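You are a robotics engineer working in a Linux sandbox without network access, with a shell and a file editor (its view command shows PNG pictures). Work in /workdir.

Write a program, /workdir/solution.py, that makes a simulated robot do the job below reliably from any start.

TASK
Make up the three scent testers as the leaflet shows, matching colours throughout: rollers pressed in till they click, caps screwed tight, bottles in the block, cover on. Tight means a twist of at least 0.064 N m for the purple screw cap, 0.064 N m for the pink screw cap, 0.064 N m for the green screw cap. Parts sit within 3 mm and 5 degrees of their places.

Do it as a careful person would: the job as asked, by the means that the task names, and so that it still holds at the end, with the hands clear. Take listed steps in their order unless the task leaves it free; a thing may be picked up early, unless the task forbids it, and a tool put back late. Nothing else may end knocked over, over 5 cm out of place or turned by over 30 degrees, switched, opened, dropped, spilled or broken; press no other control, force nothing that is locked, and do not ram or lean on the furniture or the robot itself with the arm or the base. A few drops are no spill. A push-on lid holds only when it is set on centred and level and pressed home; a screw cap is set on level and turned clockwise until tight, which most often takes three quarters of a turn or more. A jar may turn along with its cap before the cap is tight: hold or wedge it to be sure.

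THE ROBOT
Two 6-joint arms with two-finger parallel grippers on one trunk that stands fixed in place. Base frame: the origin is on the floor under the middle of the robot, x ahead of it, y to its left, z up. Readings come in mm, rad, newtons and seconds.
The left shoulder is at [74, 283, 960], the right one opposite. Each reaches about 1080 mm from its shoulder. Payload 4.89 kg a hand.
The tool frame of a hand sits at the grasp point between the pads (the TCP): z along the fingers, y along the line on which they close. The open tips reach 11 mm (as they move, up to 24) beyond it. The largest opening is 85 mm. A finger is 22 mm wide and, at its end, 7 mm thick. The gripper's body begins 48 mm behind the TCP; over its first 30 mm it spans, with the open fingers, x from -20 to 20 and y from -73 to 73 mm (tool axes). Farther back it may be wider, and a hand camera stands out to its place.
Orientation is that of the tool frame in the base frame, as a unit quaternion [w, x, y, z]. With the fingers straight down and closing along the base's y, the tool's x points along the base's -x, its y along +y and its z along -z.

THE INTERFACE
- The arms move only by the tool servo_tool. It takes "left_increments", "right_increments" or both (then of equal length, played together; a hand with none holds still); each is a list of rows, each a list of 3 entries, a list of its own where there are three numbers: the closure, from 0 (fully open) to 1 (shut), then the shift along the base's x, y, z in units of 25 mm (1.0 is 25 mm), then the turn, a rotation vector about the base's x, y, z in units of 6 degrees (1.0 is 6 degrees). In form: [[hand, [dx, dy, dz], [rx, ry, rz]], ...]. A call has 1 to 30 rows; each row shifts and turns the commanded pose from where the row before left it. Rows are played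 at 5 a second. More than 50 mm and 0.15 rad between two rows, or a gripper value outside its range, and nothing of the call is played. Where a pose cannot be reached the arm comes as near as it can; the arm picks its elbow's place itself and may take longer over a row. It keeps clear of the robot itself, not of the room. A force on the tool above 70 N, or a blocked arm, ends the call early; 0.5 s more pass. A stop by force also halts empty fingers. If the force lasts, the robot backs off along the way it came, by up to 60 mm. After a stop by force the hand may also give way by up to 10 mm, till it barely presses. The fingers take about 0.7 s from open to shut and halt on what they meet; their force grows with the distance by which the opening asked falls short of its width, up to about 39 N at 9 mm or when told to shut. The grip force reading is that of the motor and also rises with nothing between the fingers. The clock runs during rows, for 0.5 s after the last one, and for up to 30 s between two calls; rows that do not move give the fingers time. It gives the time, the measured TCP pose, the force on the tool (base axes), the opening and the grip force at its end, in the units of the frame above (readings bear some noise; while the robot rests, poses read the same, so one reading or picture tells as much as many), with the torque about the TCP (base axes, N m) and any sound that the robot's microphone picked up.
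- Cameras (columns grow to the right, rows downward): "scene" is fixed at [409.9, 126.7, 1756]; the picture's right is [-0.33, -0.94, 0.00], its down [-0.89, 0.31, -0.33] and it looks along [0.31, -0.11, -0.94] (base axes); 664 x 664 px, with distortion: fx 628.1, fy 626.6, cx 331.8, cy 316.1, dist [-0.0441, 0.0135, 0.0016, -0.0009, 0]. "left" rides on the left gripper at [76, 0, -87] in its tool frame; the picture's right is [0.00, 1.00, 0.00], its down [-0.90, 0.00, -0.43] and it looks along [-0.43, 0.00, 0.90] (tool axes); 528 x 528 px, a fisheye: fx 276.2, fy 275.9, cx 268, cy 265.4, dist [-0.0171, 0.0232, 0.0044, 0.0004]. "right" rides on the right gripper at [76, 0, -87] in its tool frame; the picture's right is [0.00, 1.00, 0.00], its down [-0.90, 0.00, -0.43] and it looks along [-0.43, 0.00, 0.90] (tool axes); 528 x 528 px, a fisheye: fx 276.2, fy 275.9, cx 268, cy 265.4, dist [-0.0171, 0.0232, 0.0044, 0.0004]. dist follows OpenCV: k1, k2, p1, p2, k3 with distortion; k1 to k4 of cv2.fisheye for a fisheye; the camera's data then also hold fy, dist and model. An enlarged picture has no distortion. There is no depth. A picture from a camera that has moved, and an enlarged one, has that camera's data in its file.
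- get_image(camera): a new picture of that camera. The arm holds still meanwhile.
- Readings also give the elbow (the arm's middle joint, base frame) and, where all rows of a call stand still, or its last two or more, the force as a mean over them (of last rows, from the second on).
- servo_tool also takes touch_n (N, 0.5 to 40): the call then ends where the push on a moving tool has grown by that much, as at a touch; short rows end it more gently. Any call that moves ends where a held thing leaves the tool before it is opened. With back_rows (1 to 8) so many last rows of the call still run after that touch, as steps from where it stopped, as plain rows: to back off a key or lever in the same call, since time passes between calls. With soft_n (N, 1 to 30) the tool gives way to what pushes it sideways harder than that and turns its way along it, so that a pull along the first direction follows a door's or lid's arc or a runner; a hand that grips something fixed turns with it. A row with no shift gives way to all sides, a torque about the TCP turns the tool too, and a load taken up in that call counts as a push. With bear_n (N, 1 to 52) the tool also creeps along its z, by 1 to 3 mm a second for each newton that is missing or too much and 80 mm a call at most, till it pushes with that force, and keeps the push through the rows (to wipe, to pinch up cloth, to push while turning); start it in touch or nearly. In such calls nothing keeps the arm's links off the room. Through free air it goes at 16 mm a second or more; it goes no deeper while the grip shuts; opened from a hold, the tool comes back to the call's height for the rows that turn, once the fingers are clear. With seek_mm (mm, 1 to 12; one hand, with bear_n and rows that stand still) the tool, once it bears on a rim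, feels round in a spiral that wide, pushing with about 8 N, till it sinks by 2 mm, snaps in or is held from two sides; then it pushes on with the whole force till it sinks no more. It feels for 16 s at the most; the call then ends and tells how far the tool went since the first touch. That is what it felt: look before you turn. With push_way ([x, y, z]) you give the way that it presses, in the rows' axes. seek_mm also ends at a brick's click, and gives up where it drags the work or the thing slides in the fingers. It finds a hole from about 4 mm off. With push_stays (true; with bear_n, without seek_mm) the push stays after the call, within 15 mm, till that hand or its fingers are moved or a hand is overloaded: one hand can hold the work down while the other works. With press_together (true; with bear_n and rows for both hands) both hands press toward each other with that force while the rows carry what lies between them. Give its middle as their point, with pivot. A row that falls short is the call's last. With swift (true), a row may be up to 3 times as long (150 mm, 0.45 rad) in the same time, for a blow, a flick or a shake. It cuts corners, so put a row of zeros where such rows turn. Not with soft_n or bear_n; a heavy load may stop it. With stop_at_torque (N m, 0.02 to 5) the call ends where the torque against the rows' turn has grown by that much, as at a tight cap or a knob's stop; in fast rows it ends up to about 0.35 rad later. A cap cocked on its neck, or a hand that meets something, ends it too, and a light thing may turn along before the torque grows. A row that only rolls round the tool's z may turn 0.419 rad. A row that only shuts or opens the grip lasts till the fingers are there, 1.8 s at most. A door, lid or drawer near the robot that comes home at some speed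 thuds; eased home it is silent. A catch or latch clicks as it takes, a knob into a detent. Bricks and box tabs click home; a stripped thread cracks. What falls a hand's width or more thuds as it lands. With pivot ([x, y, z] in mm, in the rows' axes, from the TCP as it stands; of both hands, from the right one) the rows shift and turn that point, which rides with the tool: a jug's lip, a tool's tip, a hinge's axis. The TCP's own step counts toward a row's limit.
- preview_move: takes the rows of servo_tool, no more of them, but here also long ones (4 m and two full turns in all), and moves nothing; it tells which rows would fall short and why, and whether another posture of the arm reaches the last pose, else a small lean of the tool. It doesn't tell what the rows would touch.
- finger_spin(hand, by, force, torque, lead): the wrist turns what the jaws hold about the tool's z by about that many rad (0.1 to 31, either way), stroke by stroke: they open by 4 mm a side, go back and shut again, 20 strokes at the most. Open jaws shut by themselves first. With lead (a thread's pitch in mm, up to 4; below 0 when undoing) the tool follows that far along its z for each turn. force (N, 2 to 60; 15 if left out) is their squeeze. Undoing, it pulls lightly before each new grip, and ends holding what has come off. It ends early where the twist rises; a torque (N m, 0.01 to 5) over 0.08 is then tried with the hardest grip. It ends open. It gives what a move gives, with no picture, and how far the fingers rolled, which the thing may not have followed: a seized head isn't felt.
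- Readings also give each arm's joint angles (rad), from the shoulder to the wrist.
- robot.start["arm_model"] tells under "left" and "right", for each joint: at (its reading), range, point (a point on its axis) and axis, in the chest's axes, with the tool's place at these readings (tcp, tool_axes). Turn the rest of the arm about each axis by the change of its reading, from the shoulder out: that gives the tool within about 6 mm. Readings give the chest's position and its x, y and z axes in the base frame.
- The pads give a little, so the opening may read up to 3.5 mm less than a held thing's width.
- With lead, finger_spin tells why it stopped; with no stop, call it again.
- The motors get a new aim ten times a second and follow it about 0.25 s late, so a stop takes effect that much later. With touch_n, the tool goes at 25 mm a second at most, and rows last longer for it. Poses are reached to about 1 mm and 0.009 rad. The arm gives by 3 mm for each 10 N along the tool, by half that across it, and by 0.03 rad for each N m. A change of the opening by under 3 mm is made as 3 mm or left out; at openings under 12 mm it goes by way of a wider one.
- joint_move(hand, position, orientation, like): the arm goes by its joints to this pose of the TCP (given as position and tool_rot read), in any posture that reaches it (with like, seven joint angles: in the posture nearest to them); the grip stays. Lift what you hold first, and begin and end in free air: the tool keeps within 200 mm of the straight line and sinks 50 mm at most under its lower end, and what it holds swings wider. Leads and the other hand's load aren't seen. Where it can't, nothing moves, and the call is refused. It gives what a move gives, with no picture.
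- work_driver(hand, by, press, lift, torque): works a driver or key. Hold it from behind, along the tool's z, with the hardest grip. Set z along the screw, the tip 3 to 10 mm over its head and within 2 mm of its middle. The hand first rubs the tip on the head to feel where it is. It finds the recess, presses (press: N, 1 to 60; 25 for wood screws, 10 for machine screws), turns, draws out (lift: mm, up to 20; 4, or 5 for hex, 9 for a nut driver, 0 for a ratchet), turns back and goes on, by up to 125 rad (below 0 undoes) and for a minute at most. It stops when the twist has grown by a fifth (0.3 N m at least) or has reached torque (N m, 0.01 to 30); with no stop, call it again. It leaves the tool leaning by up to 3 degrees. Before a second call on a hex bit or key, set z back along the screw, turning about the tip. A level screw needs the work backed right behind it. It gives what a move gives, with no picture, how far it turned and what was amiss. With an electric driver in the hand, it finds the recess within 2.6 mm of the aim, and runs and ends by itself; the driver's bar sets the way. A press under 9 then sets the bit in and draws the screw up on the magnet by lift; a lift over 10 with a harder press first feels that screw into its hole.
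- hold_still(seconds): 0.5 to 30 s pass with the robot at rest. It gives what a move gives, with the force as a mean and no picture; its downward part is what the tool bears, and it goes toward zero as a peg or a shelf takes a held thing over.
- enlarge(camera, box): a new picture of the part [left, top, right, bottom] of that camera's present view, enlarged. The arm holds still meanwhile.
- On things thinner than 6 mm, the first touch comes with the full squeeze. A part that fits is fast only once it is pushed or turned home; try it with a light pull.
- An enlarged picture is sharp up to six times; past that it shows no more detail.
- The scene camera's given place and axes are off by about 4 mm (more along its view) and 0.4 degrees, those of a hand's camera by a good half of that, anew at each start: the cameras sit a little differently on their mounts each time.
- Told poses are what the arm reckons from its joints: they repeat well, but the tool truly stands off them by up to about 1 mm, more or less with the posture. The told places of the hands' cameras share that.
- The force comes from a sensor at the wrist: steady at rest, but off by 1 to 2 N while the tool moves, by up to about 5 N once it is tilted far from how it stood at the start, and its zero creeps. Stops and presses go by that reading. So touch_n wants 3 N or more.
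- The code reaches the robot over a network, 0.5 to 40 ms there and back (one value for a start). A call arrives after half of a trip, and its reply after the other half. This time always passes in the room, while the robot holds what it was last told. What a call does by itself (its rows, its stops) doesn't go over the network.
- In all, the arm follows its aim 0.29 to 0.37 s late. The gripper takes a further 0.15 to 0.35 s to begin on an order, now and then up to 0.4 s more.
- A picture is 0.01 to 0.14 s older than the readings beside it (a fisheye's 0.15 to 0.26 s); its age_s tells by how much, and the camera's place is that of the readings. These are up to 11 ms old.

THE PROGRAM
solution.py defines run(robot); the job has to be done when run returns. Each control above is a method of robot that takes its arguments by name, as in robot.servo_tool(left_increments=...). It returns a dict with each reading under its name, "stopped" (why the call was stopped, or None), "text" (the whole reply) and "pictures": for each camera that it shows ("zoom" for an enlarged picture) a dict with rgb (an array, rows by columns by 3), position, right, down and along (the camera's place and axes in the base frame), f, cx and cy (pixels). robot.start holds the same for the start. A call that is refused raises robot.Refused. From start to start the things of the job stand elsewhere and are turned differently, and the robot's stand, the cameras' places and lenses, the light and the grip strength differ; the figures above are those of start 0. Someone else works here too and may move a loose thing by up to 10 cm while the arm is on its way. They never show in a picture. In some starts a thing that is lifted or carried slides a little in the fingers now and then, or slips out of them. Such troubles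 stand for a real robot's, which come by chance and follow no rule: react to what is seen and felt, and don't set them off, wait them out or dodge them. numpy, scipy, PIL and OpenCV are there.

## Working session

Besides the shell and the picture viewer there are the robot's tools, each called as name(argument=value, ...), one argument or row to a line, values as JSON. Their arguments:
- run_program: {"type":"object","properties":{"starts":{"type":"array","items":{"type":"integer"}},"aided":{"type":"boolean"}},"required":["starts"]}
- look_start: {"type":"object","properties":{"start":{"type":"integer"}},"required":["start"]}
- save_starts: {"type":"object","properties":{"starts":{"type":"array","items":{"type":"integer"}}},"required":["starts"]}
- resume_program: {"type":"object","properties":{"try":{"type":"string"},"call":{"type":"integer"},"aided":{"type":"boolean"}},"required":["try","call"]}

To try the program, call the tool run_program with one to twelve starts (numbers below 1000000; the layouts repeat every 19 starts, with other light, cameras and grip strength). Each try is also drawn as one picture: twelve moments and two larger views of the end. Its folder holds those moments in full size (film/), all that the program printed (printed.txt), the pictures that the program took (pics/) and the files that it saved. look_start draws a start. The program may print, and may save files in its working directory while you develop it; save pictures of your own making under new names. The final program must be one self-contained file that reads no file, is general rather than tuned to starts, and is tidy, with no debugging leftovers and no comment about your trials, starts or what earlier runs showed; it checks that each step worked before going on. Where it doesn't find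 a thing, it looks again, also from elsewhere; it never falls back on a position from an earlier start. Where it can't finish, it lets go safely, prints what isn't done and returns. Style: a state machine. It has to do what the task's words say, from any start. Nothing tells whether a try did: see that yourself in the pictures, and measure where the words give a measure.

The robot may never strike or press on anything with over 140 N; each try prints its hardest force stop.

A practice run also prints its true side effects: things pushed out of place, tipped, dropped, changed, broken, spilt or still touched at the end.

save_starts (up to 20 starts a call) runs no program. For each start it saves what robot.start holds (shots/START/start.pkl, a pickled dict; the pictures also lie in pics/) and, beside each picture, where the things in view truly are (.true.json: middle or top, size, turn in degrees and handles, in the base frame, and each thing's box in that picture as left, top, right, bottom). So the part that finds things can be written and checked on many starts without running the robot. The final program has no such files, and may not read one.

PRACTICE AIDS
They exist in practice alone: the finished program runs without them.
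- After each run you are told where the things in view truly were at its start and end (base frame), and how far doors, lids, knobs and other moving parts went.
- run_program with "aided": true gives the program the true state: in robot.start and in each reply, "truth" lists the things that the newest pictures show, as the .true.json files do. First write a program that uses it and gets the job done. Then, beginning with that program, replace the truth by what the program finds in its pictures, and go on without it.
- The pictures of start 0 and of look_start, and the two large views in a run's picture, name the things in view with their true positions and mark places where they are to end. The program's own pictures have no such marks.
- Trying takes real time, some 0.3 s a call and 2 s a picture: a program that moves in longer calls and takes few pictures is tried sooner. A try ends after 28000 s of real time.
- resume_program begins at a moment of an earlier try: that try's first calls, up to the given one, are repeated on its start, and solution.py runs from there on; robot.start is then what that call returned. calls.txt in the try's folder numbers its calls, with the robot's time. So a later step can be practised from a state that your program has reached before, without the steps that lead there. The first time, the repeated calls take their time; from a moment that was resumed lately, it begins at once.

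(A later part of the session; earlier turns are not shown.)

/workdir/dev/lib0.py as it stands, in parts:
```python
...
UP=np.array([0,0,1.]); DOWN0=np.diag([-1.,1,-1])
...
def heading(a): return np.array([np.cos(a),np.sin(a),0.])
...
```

run_program(
  starts=[10,11,12,13,14,15,16,17,18],
  aided=true,
)

```text
start 10: the program ran to its end; ended at 51 s after 45 calls; force stops 0; side effects: none; picture: runs/015_start10/film.png
truly, at the start (base frame, mm): tester block middle [883.0, 47.0, 765.0], turned 80.0 degrees; purple tester bottle middle [809.0, 101.0, 779.0], turned -2.0 degrees; pink tester bottle middle [807.0, 197.0, 779.0], turned 10.0 degrees; green tester bottle middle [876.0, 158.0, 779.0], turned -62.0 degrees; clear cover middle [896.0, 309.0, 789.0], turned 26.0 degrees; purple roller middle [947.0, -87.0, 757.0], turned 156.0 degrees; purple screw cap middle [960.0, -289.0, 761.0], turned -72.0 degrees; pink roller middle [820.0, -131.0, 757.0], turned -174.0 degrees; pink screw cap middle [804.0, -193.0, 761.0], turned 141.0 degrees; green roller middle [896.0, -255.0, 757.0], turned 173.0 degrees; green screw cap middle [956.0, 14.0, 761.0], turned -36.0 degrees
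truly, at the end (base frame, mm): tester block middle [883.0, 47.0, 765.0], turned 80.0 degrees; purple tester bottle middle [809.0, 101.0, 779.0], turned -2.0 degrees; pink tester bottle middle [807.0, 197.0, 779.0], turned 10.0 degrees; green tester bottle middle [876.0, 158.0, 779.0], turned -62.0 degrees; clear cover middle [896.0, 309.0, 789.0], turned 26.0 degrees; purple roller middle [947.0, -87.0, 757.0], turned 156.0 degrees; purple screw cap middle [960.0, -289.0, 761.0], turned -72.0 degrees; pink roller middle [820.0, -131.0, 757.0], turned -174.0 degrees; pink screw cap middle [804.0, -193.0, 761.0], turned 141.0 degrees; green roller middle [896.0, -255.0, 757.0], turned 173.0 degrees; green screw cap middle [956.0, 14.0, 761.0], turned -36.0 degrees

start 11: the program ran to its end; ended at 53 s after 45 calls; force stops 0; side effects: none; picture: runs/015_start11/film.png
truly, at the start (base frame, mm): tester block middle [841.0, 126.0, 765.0], turned -65.0 degrees; purple tester bottle middle [748.0, 209.0, 779.0], turned -175.0 degrees; pink tester bottle middle [734.0, 322.0, 779.0], turned -141.0 degrees; green tester bottle middle [871.0, 520.0, 779.0], turned -45.0 degrees; clear cover middle [824.0, 307.0, 789.0], turned -89.0 degrees; purple roller middle [877.0, 14.0, 757.0], turned 71.0 degrees; purple screw cap middle [836.0, -105.0, 761.0], turned -27.0 degrees; pink roller middle [749.0, -226.0, 757.0], turned 178.0 degrees; pink screw cap middle [756.0, -143.0, 761.0], turned -18.0 degrees; green roller middle [797.0, -15.0, 757.0], turned -150.0 degrees; green screw cap middle [714.0, 28.0, 761.0], turned 118.0 degrees; roller rack middle [900.0, -90.0, 756.0], turned -90.0 degrees
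truly, at the end (base frame, mm): tester block middle [841.0, 126.0, 765.0], turned -65.0 degrees; purple tester bottle middle [748.0, 209.0, 779.0], turned -175.0 degrees; pink tester bottle middle [734.0, 322.0, 779.0], turned -141.0 degrees; green tester bottle middle [871.0, 520.0, 779.0], turned -45.0 degrees; clear cover middle [824.0, 307.0, 789.0], turned -89.0 degrees; purple roller middle [877.0, 14.0, 757.0], turned 71.0 degrees; purple screw cap middle [836.0, -105.0, 761.0], turned -27.0 degrees; pink roller middle [749.0, -226.0, 757.0], turned 178.0 degrees; pink screw cap middle [756.0, -143.0, 761.0], turned -18.0 degrees; green roller middle [797.0, -15.0, 757.0], turned -150.0 degrees; green screw cap middle [714.0, 28.0, 761.0], turned 118.0 degrees
truly, parts that move: spray button slides from 0 (shut) to 4 (open) mm: -0 at the start, -0 to -0 on the way, -0 at the end

start 12: the program ran to its end; ended at 54 s after 45 calls; force stops 0; side effects: none; picture: runs/015_start12/film.png
truly, at the start (base frame, mm): tester block middle [753.0, -33.0, 765.0], turned 176.0 degrees; purple tester bottle middle [671.0, 51.0, 779.0], turned 15.0 degrees; pink tester bottle middle [794.0, 127.0, 779.0], turned -86.0 degrees; green tester bottle middle [683.0, 173.0, 779.0], turned -164.0 degrees; clear cover middle [726.0, 258.0, 789.0], turned -22.0 degrees; purple roller middle [794.0, -314.0, 757.0], turned -10.0 degrees; purple screw cap middle [669.0, -237.0, 761.0], turned -177.0 degrees; pink roller middle [835.0, -226.0, 757.0], turned -122.0 degrees; pink screw cap middle [649.0, -128.0, 761.0], turned -104.0 degrees; green roller middle [647.0, -12.0, 757.0], turned -118.0 degrees; green screw cap middle [740.0, 67.0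, 761.0], turned -91.0 degrees; roller rack middle [800.0, -190.0, 756.0], turned -90.0 degrees; metal sheet middle [1029.0, -338.0, 751.0], turned -93.0 degrees; leaflet middle [956.0, 26.0, 870.0], turned -89.0 degrees
truly, at the end (base frame, mm): tester block middle [753.0, -33.0, 765.0], turned 176.0 degrees; purple tester bottle middle [671.0, 51.0, 779.0], turned 15.0 degrees; pink tester bottle middle [794.0, 127.0, 779.0], turned -86.0 degrees; green tester bottle middle [683.0, 173.0, 779.0], turned -164.0 degrees; clear cover middle [726.0, 258.0, 789.0], turned -22.0 degrees; purple roller middle [794.0, -314.0, 757.0], turned -10.0 degrees; purple screw cap middle [669.0, -237.0, 761.0], turned -177.0 degrees; pink roller middle [835.0, -226.0, 757.0], turned -122.0 degrees; pink screw cap middle [649.0, -128.0, 761.0], turned -104.0 degrees; green roller middle [647.0, -12.0, 757.0], turned -118.0 degrees; green screw cap middle [740.0, 67.0, 761.0], turned -91.0 degrees

start 13: the program ran to its end; ended at 54 s after 45 calls; force stops 0; side effects: none; picture: runs/015_start13/film.png
truly, at the start (base frame, mm): tester block middle [805.0, 137.0, 765.0], turned -80.0 degrees; purple tester bottle middle [696.0, 129.0, 779.0], turned -33.0 degrees; pink tester bottle middle [737.0, 248.0, 779.0], turned 55.0 degrees; green tester bottle middle [670.0, 260.0, 779.0], turned 5.0 degrees; clear cover middle [801.0, 363.0, 789.0], turned -51.0 degrees; purple roller middle [723.0, 62.0, 757.0], turned -174.0 degrees; purple screw cap middle [736.0, 13.0, 761.0], turned -6.0 degrees; pink roller middle [738.0, 113.0, 757.0], turned -100.0 degrees; pink screw cap middle [873.0, -205.0, 761.0], turned 121.0 degrees; green roller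 middle [780.0, -164.0, 757.0], turned 5.0 degrees; green screw cap middle [746.0, -269.0, 761.0], turned -67.0 degrees
truly, at the end (base frame, mm): tester block middle [805.0, 137.0, 765.0], turned -80.0 degrees; purple tester bottle middle [696.0, 129.0, 779.0], turned -33.0 degrees; pink tester bottle middle [737.0, 248.0, 779.0], turned 55.0 degrees; green tester bottle middle [670.0, 260.0, 779.0], turned 5.0 degrees; clear cover middle [801.0, 363.0, 789.0], turned -51.0 degrees; purple roller middle [723.0, 62.0, 757.0], turned -174.0 degrees; purple screw cap middle [736.0, 13.0, 761.0], turned -6.0 degrees; pink roller middle [738.0, 113.0, 757.0], turned -100.0 degrees; pink screw cap middle [873.0, -205.0, 761.0], turned 121.0 degrees; green roller middle [780.0, -164.0, 757.0], turned 5.0 degrees; green screw cap middle [746.0, -269.0, 761.0], turned -67.0 degrees
truly, parts that move: spray button slides from 0 (shut) to 4 (open) mm: -0 at the start, -0 to -0 on the way, -0 at the end

start 14: the program ran to its end; ended at 49 s after 45 calls; force stops 0; side effects: none; picture: runs/015_start14/film.png
truly, at the start (base frame, mm): tester block middle [824.0, -66.0, 765.0], turned 108.0 degrees; purple tester bottle middle [733.0, 116.0, 779.0], turned 173.0 degrees; pink tester bottle middle [842.0, 261.0, 779.0], turned 64.0 degrees; green tester bottle middle [740.0, 260.0, 779.0], turned 143.0 degrees; clear cover middle [825.0, 120.0, 789.0], turned -123.0 degrees; purple roller middle [691.0, -176.0, 757.0], turned 95.0 degrees; purple screw cap middle [770.0, -275.0, 761.0], turned 47.0 degrees; pink roller middle [702.0, -108.0, 757.0], turned 14.0 degrees; pink screw cap middle [734.0, -439.0, 761.0], turned 179.0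 degrees; green roller middle [680.0, -303.0, 757.0], turned 87.0 degrees; green screw cap middle [731.0, -359.0, 761.0], turned -57.0 degrees; roller rack middle [850.0, -290.0, 756.0], turned -90.0 degrees
truly, at the end (base frame, mm): tester block middle [824.0, -66.0, 765.0], turned 108.0 degrees; purple tester bottle middle [733.0, 116.0, 779.0], turned 173.0 degrees; pink tester bottle middle [842.0, 261.0, 779.0], turned 64.0 degrees; green tester bottle middle [740.0, 260.0, 779.0], turned 143.0 degrees; clear cover middle [825.0, 120.0, 789.0], turned -123.0 degrees; purple roller middle [691.0, -176.0, 757.0], turned 95.0 degrees; purple screw cap middle [770.0, -275.0, 761.0], turned 47.0 degrees; pink roller middle [702.0, -108.0, 757.0], turned 14.0 degrees; pink screw cap middle [734.0, -439.0, 761.0], turned 179.0 degrees; green roller middle [680.0, -303.0, 757.0], turned 87.0 degrees; green screw cap middle [731.0, -359.0, 761.0], turned -57.0 degrees

start 15: the program ran to its end; ended at 54 s after 45 calls; force stops 0; side effects: none; picture: runs/015_start15/film.png
truly, at the start (base frame, mm): tester block middle [795.0, 24.0, 765.0], turned 172.0 degrees; purple tester bottle middle [829.0, 117.0, 779.0], turned 21.0 degrees; pink tester bottle middle [771.0, 291.0, 779.0], turned -152.0 degrees; green tester bottle middle [744.0, -57.0, 779.0], turned -133.0 degrees; clear cover middle [872.0, 302.0, 789.0], turned 117.0 degrees; purple roller middle [763.0, -162.0, 757.0], turned -109.0 degrees; purple screw cap middle [811.0, -205.0, 761.0], turned 55.0 degrees; pink roller middle [785.0, 225.0, 757.0], turned 14.0 degrees; pink screw cap middle [899.0, -39.0, 761.0], turned -1.0 degrees; green roller middle [845.0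, -137.0, 757.0], turned 130.0 degrees; green screw cap middle [836.0, -65.0, 761.0], turned 89.0 degrees; roller rack middle [900.0, -140.0, 756.0], turned -90.0 degrees
truly, at the end (base frame, mm): tester block middle [795.0, 24.0, 765.0], turned 172.0 degrees; purple tester bottle middle [829.0, 117.0, 779.0], turned 21.0 degrees; pink tester bottle middle [771.0, 291.0, 779.0], turned -152.0 degrees; green tester bottle middle [744.0, -57.0, 779.0], turned -133.0 degrees; clear cover middle [872.0, 302.0, 789.0], turned 117.0 degrees; purple roller middle [763.0, -162.0, 757.0], turned -109.0 degrees; purple screw cap middle [811.0, -205.0, 761.0], turned 55.0 degrees; pink roller middle [785.0, 225.0, 757.0], turned 14.0 degrees; pink screw cap middle [899.0, -39.0, 761.0], turned -1.0 degrees; green roller middle [845.0, -137.0, 757.0], turned 130.0 degrees; green screw cap middle [836.0, -65.0, 761.0], turned 89.0 degrees

start 16: the program ran to its end; ended at 50 s after 45 calls; force stops 0; side effects: none; picture: runs/015_start16/film.png
truly, at the start (base frame, mm): tester block middle [695.0, 33.0, 765.0], turned 39.0 degrees; purple tester bottle middle [630.0, 136.0, 779.0], turned 150.0 degrees; pink tester bottle middle [668.0, 255.0, 779.0], turned 80.0 degrees; green tester bottle middle [587.0, -13.0, 779.0], turned 172.0 degrees; clear cover middle [697.0, 365.0, 789.0], turned -98.0 degrees; purple roller middle [599.0, -67.0, 757.0], turned 143.0 degrees; purple screw cap middle [736.0, 173.0, 761.0], turned -126.0 degrees; pink roller middle [801.0, -185.0, 757.0], turned 21.0 degrees; pink screw cap middle [640.0, -135.0, 761.0], turned -32.0 degrees; green roller middle [589.0, -165.0, 757.0], turned -137.0 degrees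; green screw cap middle [700.0, -244.0, 761.0], turned 82.0 degrees; roller rack middle [750.0, -140.0, 756.0], turned -90.0 degrees; leaflet middle [884.0, 60.0, 870.0], turned -90.0 degrees; record card middle [948.0, 314.0, 751.0], turned -88.0 degrees
truly, at the end (base frame, mm): tester block middle [695.0, 33.0, 765.0], turned 39.0 degrees; purple tester bottle middle [630.0, 136.0, 779.0], turned 150.0 degrees; pink tester bottle middle [668.0, 255.0, 779.0], turned 80.0 degrees; green tester bottle middle [587.0, -13.0, 779.0], turned 172.0 degrees; clear cover middle [697.0, 365.0, 789.0], turned -98.0 degrees; purple roller middle [599.0, -67.0, 757.0], turned 143.0 degrees; purple screw cap middle [736.0, 173.0, 761.0], turned -126.0 degrees; pink roller middle [801.0, -185.0, 757.0], turned 21.0 degrees; pink screw cap middle [640.0, -135.0, 761.0], turned -32.0 degrees; green roller middle [589.0, -165.0, 757.0], turned -137.0 degrees; green screw cap middle [700.0, -244.0, 761.0], turned 82.0 degrees
truly, parts that move: spray button slides from 0 (shut) to 4 (open) mm: -0 at the start, -0 to -0 on the way, -0 at the end

start 17: the program ran to its end; ended at 51 s after 45 calls; force stops 0; side effects: none; picture: runs/015_start17/film.png
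truly, at the start (base frame, mm): tester block middle [800.0, -72.0, 765.0], turned -94.0 degrees; purple tester bottle middle [660.0, 1.0, 779.0], turned -19.0 degrees; pink tester bottle middle [647.0, 292.0, 779.0], turned 155.0 degrees; green tester bottle middle [744.0, -232.0, 779.0], turned -5.0 degrees; clear cover middle [801.0, 259.0, 789.0], turned -121.0 degrees; purple roller middle [712.0, -103.0, 757.0], turned -25.0 degrees; purple screw cap middle [701.0, -388.0, 761.0], turned 52.0 degrees; pink roller middle [718.0, 13.0, 757.0], turned -89.0 degrees; pink screw cap middle [658.0, -150.0, 761.0], turned 141.0 degrees; green roller middle [752.0, -395.0, 757.0], turned -30.0 degrees; green screw cap middle [738.0, -183.0, 761.0], turned 5.0 degrees; roller rack middle [800.0, -240.0, 756.0], turned -90.0 degrees
truly, at the end (base frame, mm): tester block middle [800.0, -72.0, 765.0], turned -94.0 degrees; purple tester bottle middle [660.0, 1.0, 779.0], turned -19.0 degrees; pink tester bottle middle [647.0, 292.0, 779.0], turned 155.0 degrees; green tester bottle middle [744.0, -232.0, 779.0], turned -5.0 degrees; clear cover middle [801.0, 259.0, 789.0], turned -121.0 degrees; purple roller middle [712.0, -103.0, 757.0], turned -25.0 degrees; purple screw cap middle [701.0, -388.0, 761.0], turned 52.0 degrees; pink roller middle [718.0, 13.0, 757.0], turned -89.0 degrees; pink screw cap middle [658.0, -150.0, 761.0], turned 141.0 degrees; green roller middle [752.0, -395.0, 757.0], turned -30.0 degrees; green screw cap middle [738.0, -183.0, 761.0], turned 5.0 degrees
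truly, parts that move: spray button slides from 0 (shut) to 4 (open) mm: -0 at the start, -0 to -0 on the way, -0 at the end

start 18: the program ran to its end; ended at 52 s after 45 calls; force stops 0; side effects: none; picture: runs/015_start18/film.png
truly, at the start (base frame, mm): tester block middle [728.0, 83.0, 765.0], turned -56.0 degrees; purple tester bottle middle [743.0, 198.0, 779.0], turned 34.0 degrees; pink tester bottle middle [776.0, 268.0, 779.0], turned 69.0 degrees; green tester bottle middle [835.0, 95.0, 779.0], turned 100.0 degrees; clear cover middle [845.0, 217.0, 789.0], turned -91.0 degrees; purple roller middle [832.0, -1.0, 757.0], turned 74.0 degrees; purple screw cap middle [724.0, -208.0, 761.0], turned 132.0 degrees; pink roller middle [696.0, -74.0, 757.0], turned 97.0 degrees; pink screw cap middle [740.0, -68.0, 761.0], turned -57.0 degrees; green roller middle [833.0, -240.0, 757.0], turned 41.0 degrees; green screw cap middle [789.0, -293.0, 761.0], turned 149.0 degrees
truly, at the end (base frame, mm): tester block middle [728.0, 83.0, 765.0], turned -56.0 degrees; purple tester bottle middle [743.0, 198.0, 779.0], turned 34.0 degrees; pink tester bottle middle [776.0, 268.0, 779.0], turned 69.0 degrees; green tester bottle middle [835.0, 95.0, 779.0], turned 100.0 degrees; clear cover middle [845.0, 217.0, 789.0], turned -91.0 degrees; purple roller middle [832.0, -1.0, 757.0], turned 74.0 degrees; purple screw cap middle [724.0, -208.0, 761.0], turned 132.0 degrees; pink roller middle [696.0, -74.0, 757.0], turned 97.0 degrees; pink screw cap middle [740.0, -68.0, 761.0], turned -57.0 degrees; green roller middle [833.0, -240.0, 757.0], turned 41.0 degrees; green screw cap middle [789.0, -293.0, 761.0], turned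 149.0 degrees
truly, parts that move: spray button slides from 0 (shut) to 4 (open) mm: -0 at the start, -0 to -0 on the way, -0 at the end
```

```bash
cd /workdir; cat > dev/ds.py <<'EOF'
import pickle, cv2, numpy as np, glob
def load(s):
    f=glob.glob('/workdir/runs/01[45]_start%d/data.pkl'%s)[0]
    D=pickle.load(open(f,'rb'))
    for d in D['data']:
        d['rgb']=cv2.imdecode(d.pop('png'),1)
    return D
def save(f,rgb): cv2.imwrite(f,np.ascontiguousarray(rgb[...,::-1]))
def grid(ims,cols,sz):
    rows=(len(ims)+cols-1)//cols
    M=np.zeros((rows*sz,cols*sz,3),'u1')
    for i,im in enumerate(ims):
        k=sz/max(im.shape[:2]); im=cv2.resize(im,None,fx=k,fy=k,interpolation=cv2.INTER_AREA)
        if im.ndim==2: im=np.dstack([im]*3)
        M[(i//cols)*sz:(i//cols)*sz+im.shape[0],(i%cols)*sz:(i%cols)*sz+im.shape[1]]=im[:sz,:sz]
    return M
EOF
cd dev; python3 -c "
from ds import *
D=load(3)
for d in D['data']: print(d['tag'],d['hand'],d['rgb'].shape,{k:v for k,v in d.items() if k in('f','cx','cy','fy','dist','age_s')})
print(D['data'][0].keys())
ims=[d['rgb'] for d in D['data'] if d['tag'] in('survey','surveyzoom')]
save('/tmp/a.png',grid(ims[0::2]+ims[1::2],4,480))
"
```

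```text
survey left (528, 528, 3) {'f': 276.2, 'cx': 268.0, 'cy': 265.4, 'fy': 275.9, 'dist': array([-0.0171,  0.0232,  0.0044,  0.0004]), 'age_s': 0.245}
surveyzoom left (528, 528, 3) {'f': 305.4, 'cx': 263.8, 'cy': 445.7, 'age_s': 0.242}
survey left (528, 528, 3) {'f': 276.2, 'cx': 268.0, 'cy': 265.4, 'fy': 275.9, 'dist': array([-0.0171,  0.0232,  0.0044,  0.0004]), 'age_s': 0.239}
surveyzoom left (528, 528, 3) {'f': 305.4, 'cx': 263.8, 'cy': 445.7, 'age_s': 0.235}
block left (528, 528, 3) {'f': 773.6, 'cx': 247.2, 'cy': 372.5, 'age_s': 0.232}
block left (528, 528, 3) {'f': 749.5, 'cx': 223.8, 'cy': 441.8, 'age_s': 0.249}
block left (528, 528, 3) {'f': 534.3, 'cx': 224.4, 'cy': 334.4, 'age_s': 0.242}
block left (528, 528, 3) {'f': 553.5, 'cx': 253.5, 'cy': 262.2, 'age_s': 0.235}
block left (528, 528, 3) {'f': 538.6, 'cx': 315.8, 'cy': 311.9, 'age_s': 0.252}
finger left (528, 528, 3) {'f': 919.3, 'cx': 655.1, 'cy': -40.0, 'age_s': 0.228}
finger left (528, 528, 3) {'f': 906.0, 'cx': -139.2, 'cy': -38.0, 'age_s': 0.258}
fingers left (528, 528, 3) {'f': 276.2, 'cx': 268.0, 'cy': 265.4, 'fy': 275.9, 'dist': array([-0.0171,  0.0232,  0.0044,  0.0004]), 'age_s': 0.255}
survey right (528, 528, 3) {'f': 276.2, 'cx': 268.0, 'cy': 265.4, 'fy': 275.9, 'dist': array([-0.0171,  0.0232,  0.0044,  0.0004]), 'age_s': 0.203}
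surveyzoom right (528, 528, 3) {'f': 305.4, 'cx': 263.8, 'cy': 445.7, 'age_s': 0.21}
survey right (528, 528, 3) {'f': 276.2, 'cx': 268.0, 'cy': 265.4, 'fy': 275.9, 'dist': array([-0.0171,  0.0232,  0.0044,  0.0004]), 'age_s': 0.203}
surveyzoom right (528, 528, 3) {'f': 305.4, 'cx': 263.8, 'cy': 445.7, 'age_s': 0.2}
block right (528, 528, 3) {'f': 776.8, 'cx': 283.7, 'cy': 359.9, 'age_s': 0.216}
block right (528, 528, 3) {'f': 755.0, 'cx': 197.3, 'cy': 417.8, 'age_s': 0.209}
block right (528, 528, 3) {'f': 533.2, 'cx': 194.1, 'cy': 309.3, 'age_s': 0.203}
block right (528, 528, 3) {'f': 550.3, 'cx': 284.7, 'cy': 246.6, 'age_s': 0.219}
block right (528, 528, 3) {'f': 528.0, 'cx': 323.7, 'cy': 345.0, 'age_s': 0.213}
finger right (528, 528, 3) {'f': 919.3, 'cx': 655.1, 'cy': -40.0, 'age_s': 0.206}
finger right (528, 528, 3) {'f': 906.0, 'cx': -139.2, 'cy': -38.0, 'age_s': 0.202}
fingers right (528, 528, 3) {'f': 276.2, 'cx': 268.0, 'cy': 265.4, 'fy': 275.9, 'dist': array([-0.0171,  0.0232,  0.0044,  0.0004]), 'age_s': 0.222}
dict_keys(['position', 'right', 'down', 'along', 'f', 'cx', 'cy', 'fy', 'dist', 'model', 'age_s', 'tag', 'hand', 'pose', 'width', 'rgb'])
```

View /tmp/a.png

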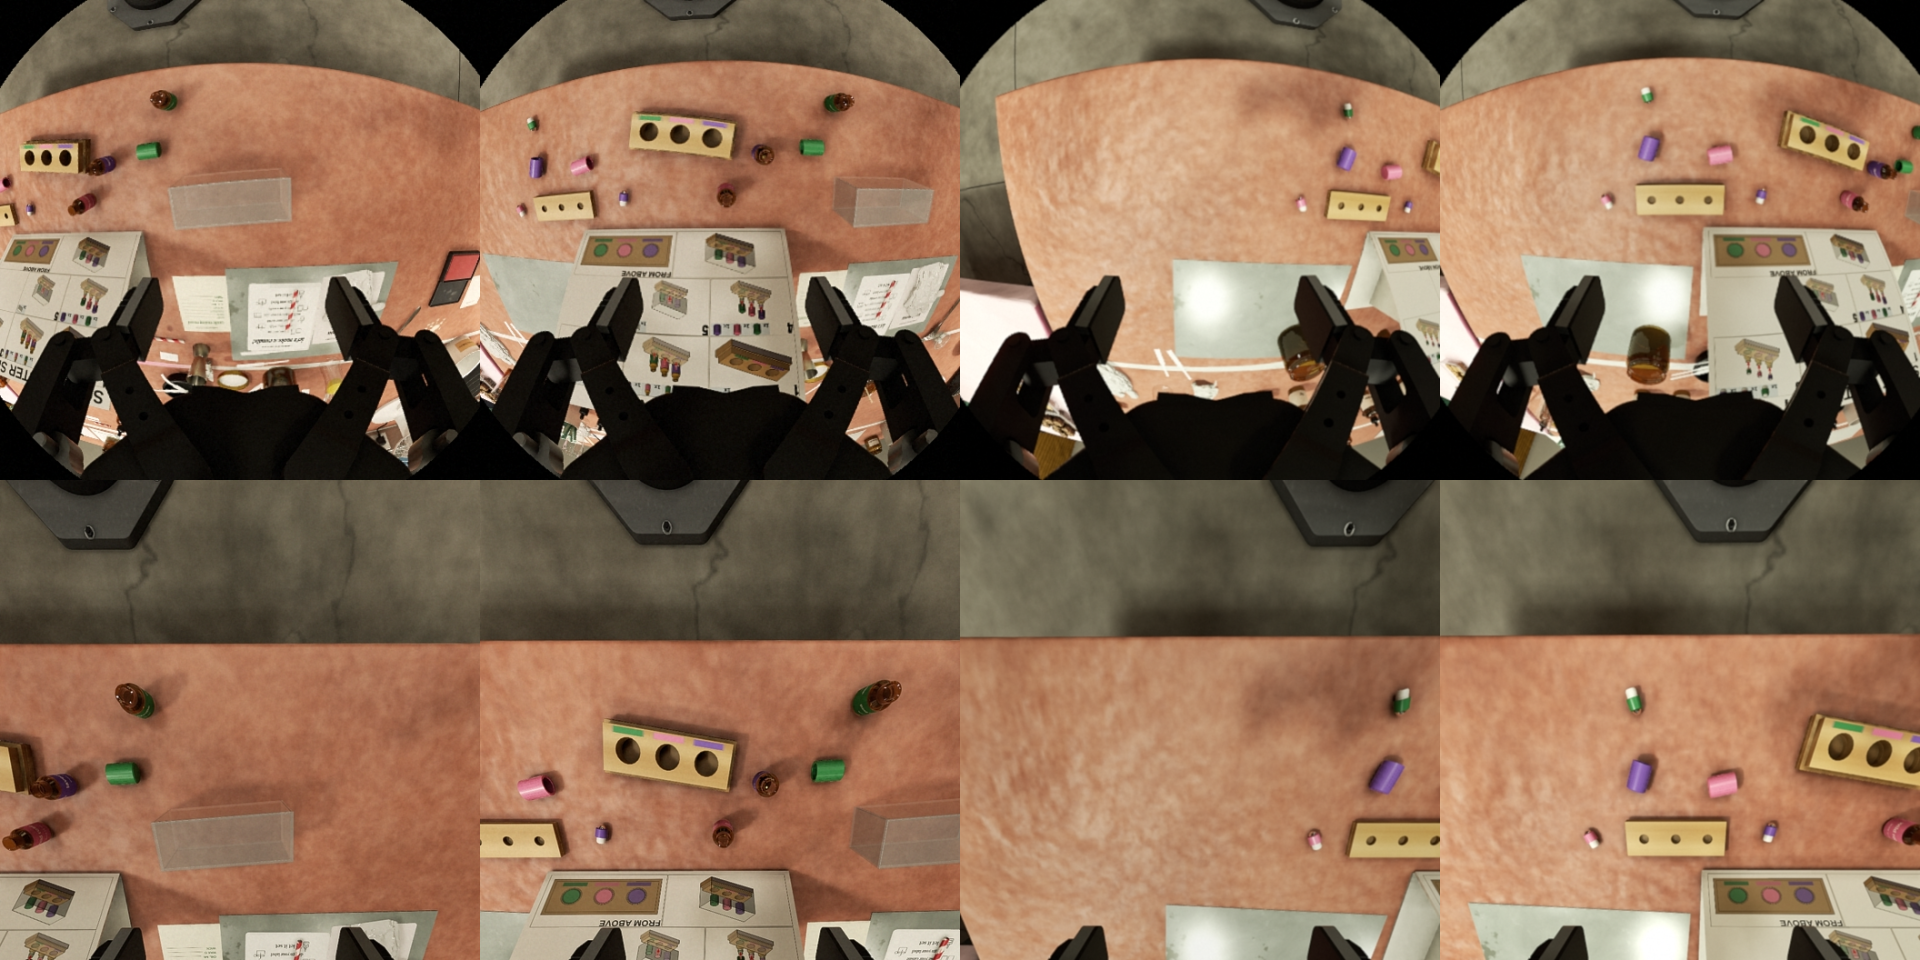

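```bash
cd /workdir/dev; python3 -c "
from ds import *
ims=[]
for s in range(19):
    D=load(s)
    z=[d['rgb'][150:] for d in D['data'] if d['tag']=='surveyzoom']
    ims+= [z[1],z[3]]
M=np.vstack([np.hstack([cv2.resize(i,(320,229),interpolation=cv2.INTER_AREA) for i in (ims+ims[:4])[k:k+6]]) for k in range(0,42,6)])
save('/tmp/a.png',M)
D=load(5)
ims=[d['rgb'] for d in D['data'] if d['tag'] in('block','finger')]
save('/tmp/b.png',grid(ims,5,380))
"
```

```text
(no output)
```

View /tmp/a.png

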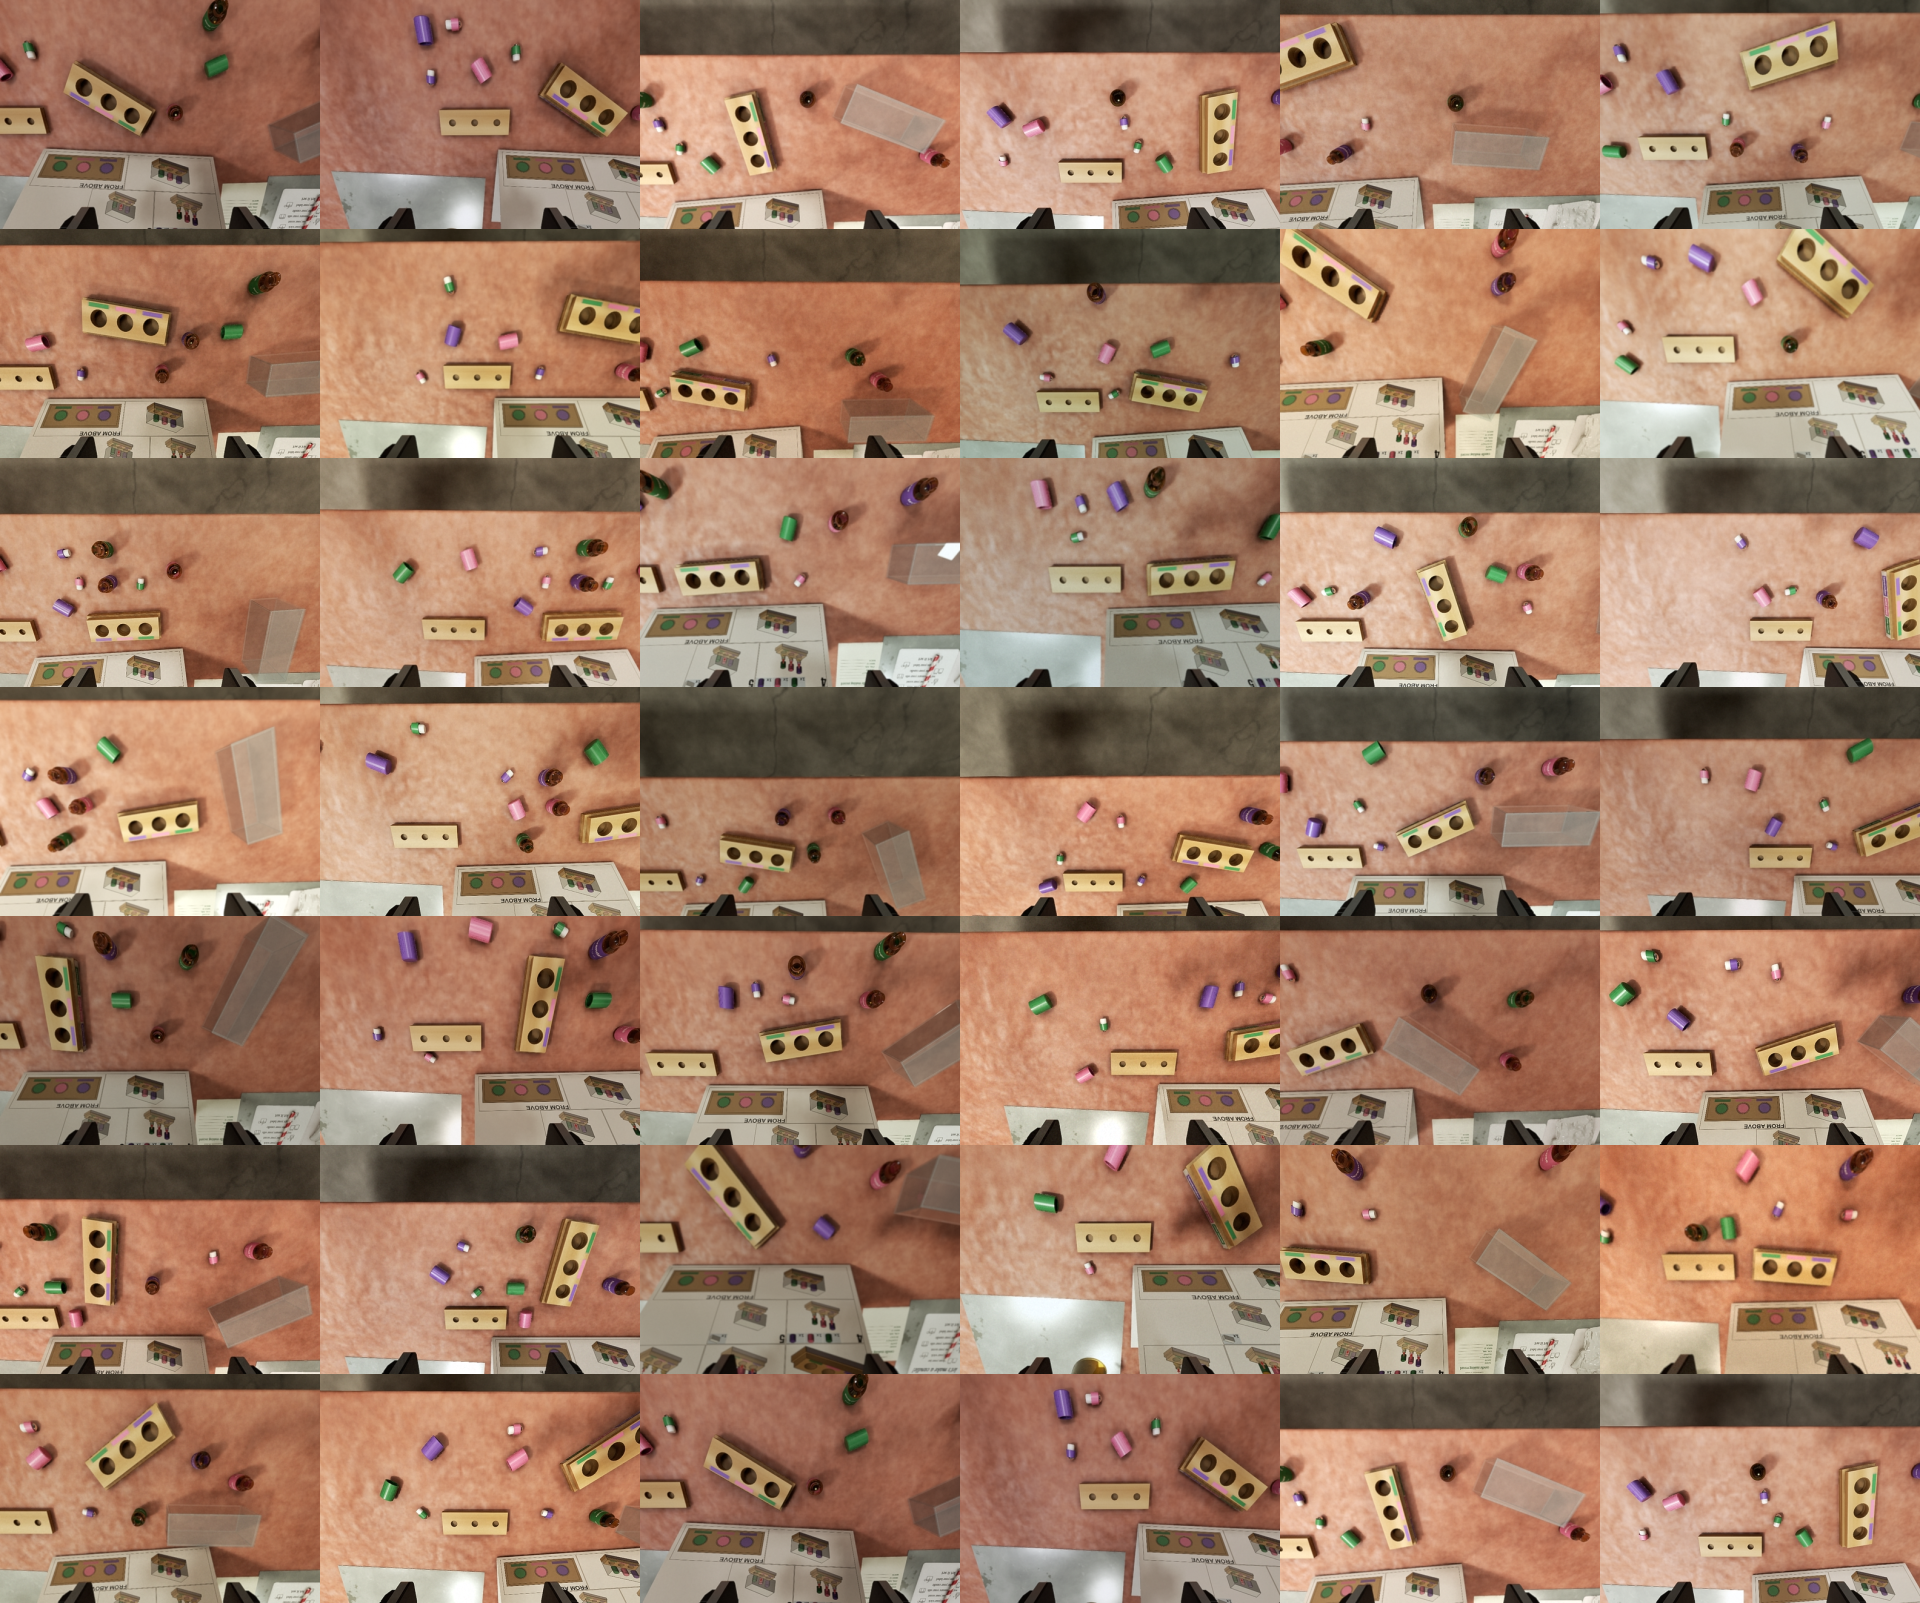

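View /tmp/b.png

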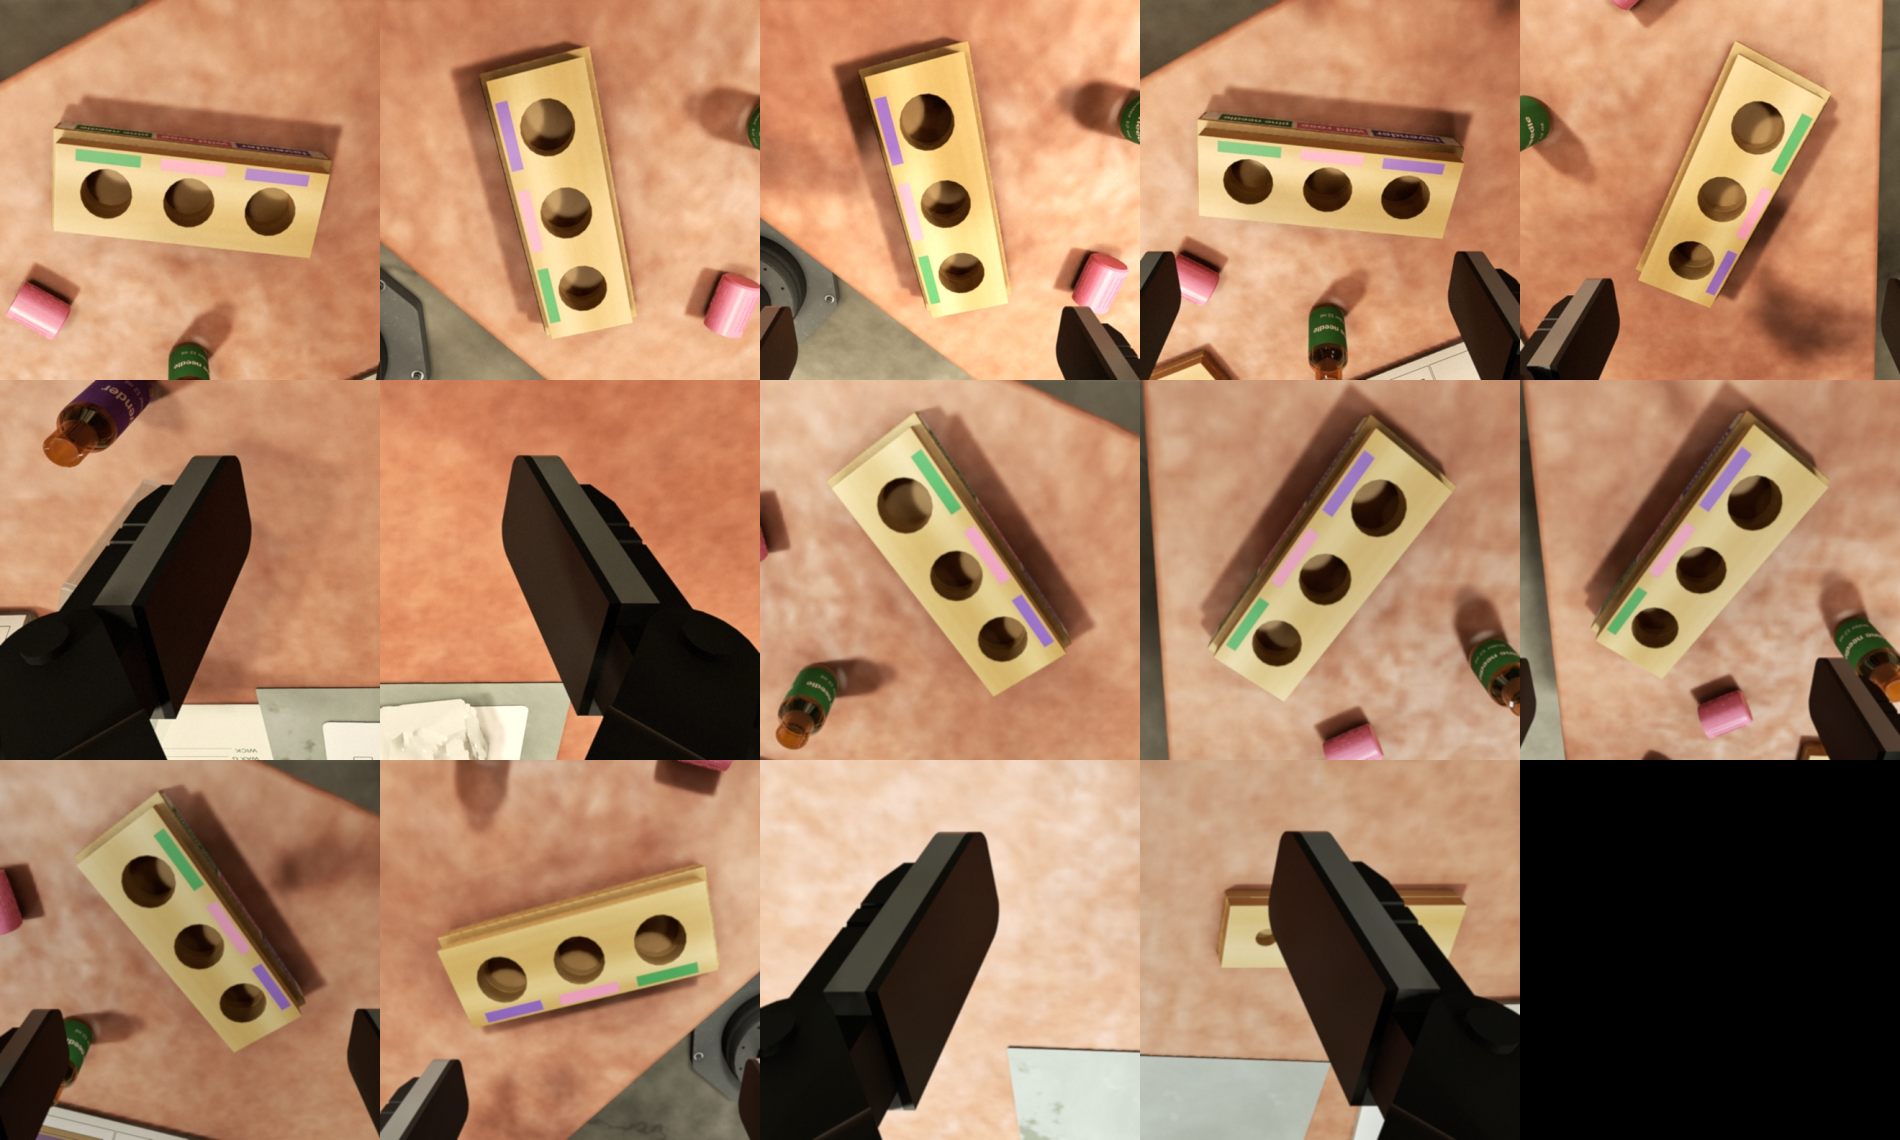

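```bash
cd /workdir/dev; cat > col.py <<'EOF'
from ds import *
from lib0 import *
def proj(c,P):
    v=(P-np.array(c['position']))@np.array([c['right'],c['down'],c['along']]).T
    return np.stack([c['cx']+c['f']*v[...,0]/v[...,2],c['cy']+c['f']*v[...,1]/v[...,2]],-1)
def feat(rgb):
    l=np.log(rgb.astype('f4')+6); return np.stack([l[...,0]-l[...,1],l[...,1]-l[...,2],l.mean(-1)],-1)
def at(im,u,r=1):
    x,y=int(round(u[0])),int(round(u[1]))
    if not(3<x<524 and 3<y<524): return None
    return np.median(im[y-r:y+r+1,x-r:x+r+1].reshape(-1,3),0)
if __name__=='__main__':
  np.set_printoptions(precision=2,suppress=True,linewidth=200)
  for s in (0,3,5,7,10):
    D=load(s)
    for d in D['data']:
        if 'dist' in d: continue
        F=feat(d['rgb']); m=(F[...,0]>.12)&(F[...,2]>4)&(F[...,1]>-.1)
        T=D['truth']; K=T['tester block']; h=heading(np.radians(K['yaw'])); n=np.cross(UP,h)
        w=at(F,proj(d,np.array(K['centre'])+[0,0,15]+n*18))
        print(s,d['hand'],d['tag'],np.median(F[m],0),np.median(d['rgb'][m],0),w)
EOF
python3 col.py
```

```text
0 left surveyzoom [0.42 0.21 4.69] [149.  96.  77.] None
0 left surveyzoom [0.41 0.21 4.72] [153.  99.  80.] [0.21 0.37 4.94]
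0 left block [0.41 0.21 4.77] [161. 104.  84.] [0.22 0.4  4.98]
0 left block [0.4  0.2  4.68] [145.  95.  77.] [0.19 0.37 4.93]
0 left block [0.41 0.2  4.75] [156. 103.  82.] [0.19 0.37 5.01]
0 left block [0.4  0.21 4.75] [157. 101.  81.] [0.21 0.4  5.01]
0 left block [0.44 0.22 4.56] [131.  83.  65.] [0.28 0.47 4.66]
0 left finger [0.41 0.19 4.68] [145.  94.  77.] None
0 left finger [0.48 0.24 4.58] [139.  85.  65.] None
0 right surveyzoom [0.38 0.17 4.74] [151. 101.  84.] None
0 right surveyzoom [0.4  0.18 4.77] [158. 103.  85.] [0.25 0.44 4.84]
0 right block [0.42 0.21 4.67] [146.  93.  74.] [0.25 0.43 4.8 ]
0 right block [0.4  0.18 4.68] [144.  94.  77.] [0.24 0.4  4.81]
0 right block [0.4  0.18 4.66] [140.  91.  74.] [0.24 0.39 4.78]
0 right block [0.43 0.21 4.61] [138.  87.  69.] [0.27 0.43 4.73]
0 right block [0.43 0.2  4.61] [138.  87.  69.] [0.25 0.43 4.77]
0 right finger [0.35 0.15 4.85] [164. 113.  96.] None
0 right finger [0.4  0.19 4.81] [165. 108.  88.] None
3 left surveyzoom [0.41 0.28 4.78] [166. 108.  80.] None
3 left surveyzoom [0.38 0.28 4.81] [171. 113.  84.] [0.18 0.43 5.07]
3 left block [0.38 0.28 4.87] [178. 119.  89.] [0.19 0.45 5.06]
3 left block [0.39 0.28 4.81] [168. 111.  82.] [0.18 0.43 5.04]
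3 left block [0.39 0.29 4.8 ] [167. 111.  81.] [0.23 0.47 4.93]
3 left block [0.38 0.29 4.84] [174. 115.  85.] [0.2  0.44 5.  ]
3 left block [0.42 0.3  4.75] [165. 105.  76.] [0.2 0.5 5. ]
3 left finger [0.36 0.25 4.72] [143. 102.  78.] None
3 left finger [0.45 0.31 4.66] [153.  95.  68.] None
3 right surveyzoom [0.3  0.27 4.96] [185. 135. 101.] None
3 right surveyzoom [0.32 0.29 5.01] [200. 143. 105.] [0.15 0.43 5.16]
3 right block [0.38 0.31 4.79] [167. 111.  80.] [0.17 0.47 5.02]
3 right block [0.35 0.28 4.91] [181. 126.  94.] [0.18 0.46 5.05]
3 right block [0.36 0.29 4.82] [167. 115.  85.] [0.16 0.42 5.01]
3 right block [0.38 0.31 4.88] [183. 121.  88.] [0.18 0.48 5.1 ]
3 right block [0.39 0.31 4.72] [157. 102.  74.] [0.2  0.52 4.92]
3 right finger [0.25 0.25 5.09] [204. 157. 121.] None
3 right finger [0.31 0.29 4.96] [188. 136.  99.] None
5 left surveyzoom [0.35 0.31 5.03] [211. 145. 104.] None
5 left surveyzoom [0.31 0.3  5.03] [206. 145. 107.] [0.14 0.35 5.28]
5 left block [0.3  0.3  5.07] [213. 152. 111.] [0.16 0.4  5.21]
5 left block [0.29 0.3  5.14] [224. 163. 119.] [0.15 0.35 5.33]
5 left block [0.31 0.3  5.19] [241. 172. 122.] [0.18 0.45 5.28]
5 left block [0.3  0.3  5.08] [215. 153. 110.] [0.17 0.39 5.2 ]
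5 left block [0.34 0.33 5.04] [213. 147. 102.] [0.15 0.39 5.29]
5 left finger [0.33 0.29 5.02] [204. 144. 105.] None
5 left finger [0.44 0.35 4.98] [214. 135.  94.] None
5 right surveyzoom [0.19 0.19 5.05] [183. 150. 123.] None
5 right surveyzoom [0.23 0.23 5.1 ] [204. 159. 124.] [0.13 0.34 5.21]
5 right block [0.29 0.26 5.08] [208. 154. 116.] [0.11 0.37 5.24]
5 right block [0.25 0.23 5.07] [199. 152. 119.] [0.1  0.29 5.23]
5 right block [0.26 0.23 5.07] [199. 151. 118.] [0.08 0.26 5.26]
5 right block [0.3  0.27 4.92] [176. 129.  96.] [0.12 0.38 5.06]
5 right block [0.31 0.28 5.02] [199. 143. 106.] [0.14 0.45 5.14]
5 right finger [0.15 0.15 5.35] [238. 204. 175.] None
5 right finger [0.22 0.23 5.12] [202. 161. 127.] None
7 left surveyzoom [0.33 0.21 4.95] [182. 130. 103.] None
7 left surveyzoom [0.29 0.21 4.97] [184. 134. 108.] [0.08 0.22 5.25]
7 left block [0.25 0.2  5.05] [196. 145. 117.] [0.1  0.32 5.24]
7 left block [0.26 0.2  5.04] [195. 145. 117.] [0.09 0.28 5.31]
7 left block [0.26 0.21 5.03] [191. 144. 113.] [0.11 0.32 5.23]
7 left block [0.23 0.21 4.99] [190. 136. 110.] [0.12 0.34 5.21]
7 left block [0.28 0.23 4.91] [178. 125. 100.] [0.12 0.39 5.17]
7 left finger [0.24 0.16 5.16] [212. 163. 137.] None
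7 left finger [0.36 0.22 4.81] [163. 111.  87.] None
7 right surveyzoom [0.18 0.17 5.16] [203. 168. 141.] None
7 right surveyzoom [0.22 0.19 4.94] [168. 132. 108.] [0.09 0.38 5.03]
7 right block [0.23 0.21 4.83] [154. 117.  91.] [0.1  0.4  4.94]
7 right block [0.22 0.18 4.93] [168. 130. 107.] [0.08 0.29 5.1 ]
7 right block [0.22 0.19 4.97] [174. 136. 111.] [0.06 0.24 5.17]
7 right block [0.23 0.21 4.91] [169. 126.  99.] [0.12 0.42 5.03]
7 right block [0.26 0.22 4.92] [178. 127. 100.] [0.12 0.43 5.12]
7 right finger [0.13 0.12 5.21] [203. 177. 155.] None
7 right finger [0.18 0.17 5.09] [188. 155. 130.] None
10 left surveyzoom [0.38 0.27 4.86] [176. 119.  89.] None
10 left surveyzoom [0.35 0.27 4.79] [162. 112.  84.] [0.12 0.36 5.09]
10 left block [0.34 0.27 4.97] [194. 133. 101.] [0.16 0.42 5.15]
10 left block [0.33 0.26 4.98] [191. 135. 104.] [0.13 0.39 5.22]
10 left block [0.34 0.26 4.88] [174. 122.  93.] [0.13 0.38 5.12]
10 left block [0.33 0.27 4.87] [176. 120.  90.] [0.15 0.41 5.1 ]
10 left block [0.36 0.28 4.81] [168. 112.  83.] [0.15 0.44 5.08]
10 left finger [0.32 0.23 4.79] [142. 111.  86.] None
10 left finger [0.4  0.28 4.8 ] [169. 111.  82.] None
10 right surveyzoom [0.29 0.25 5.09] [212. 154. 118.] None
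10 right surveyzoom [0.31 0.26 5.04] [206. 145. 110.] [0.16 0.47 5.2 ]
10 right block [0.39 0.29 4.85] [180. 118.  86.] [0.19 0.48 5.05]
10 right block [0.4  0.29 4.9 ] [190. 123.  91.] [0.17 0.43 5.16]
10 right block [0.39 0.29 4.93] [193. 127.  93.] [0.17 0.43 5.14]
10 right block [0.38 0.29 4.89] [185. 122.  90.] [0.18 0.46 5.08]
10 right block [0.4 0.3 4.9] [190. 124.  90.] [0.2  0.51 5.07]
10 right finger [0.26 0.23 5.19] [225. 172. 136.] None
10 right finger [0.32 0.27 5.05] [206. 147. 109.] None
```

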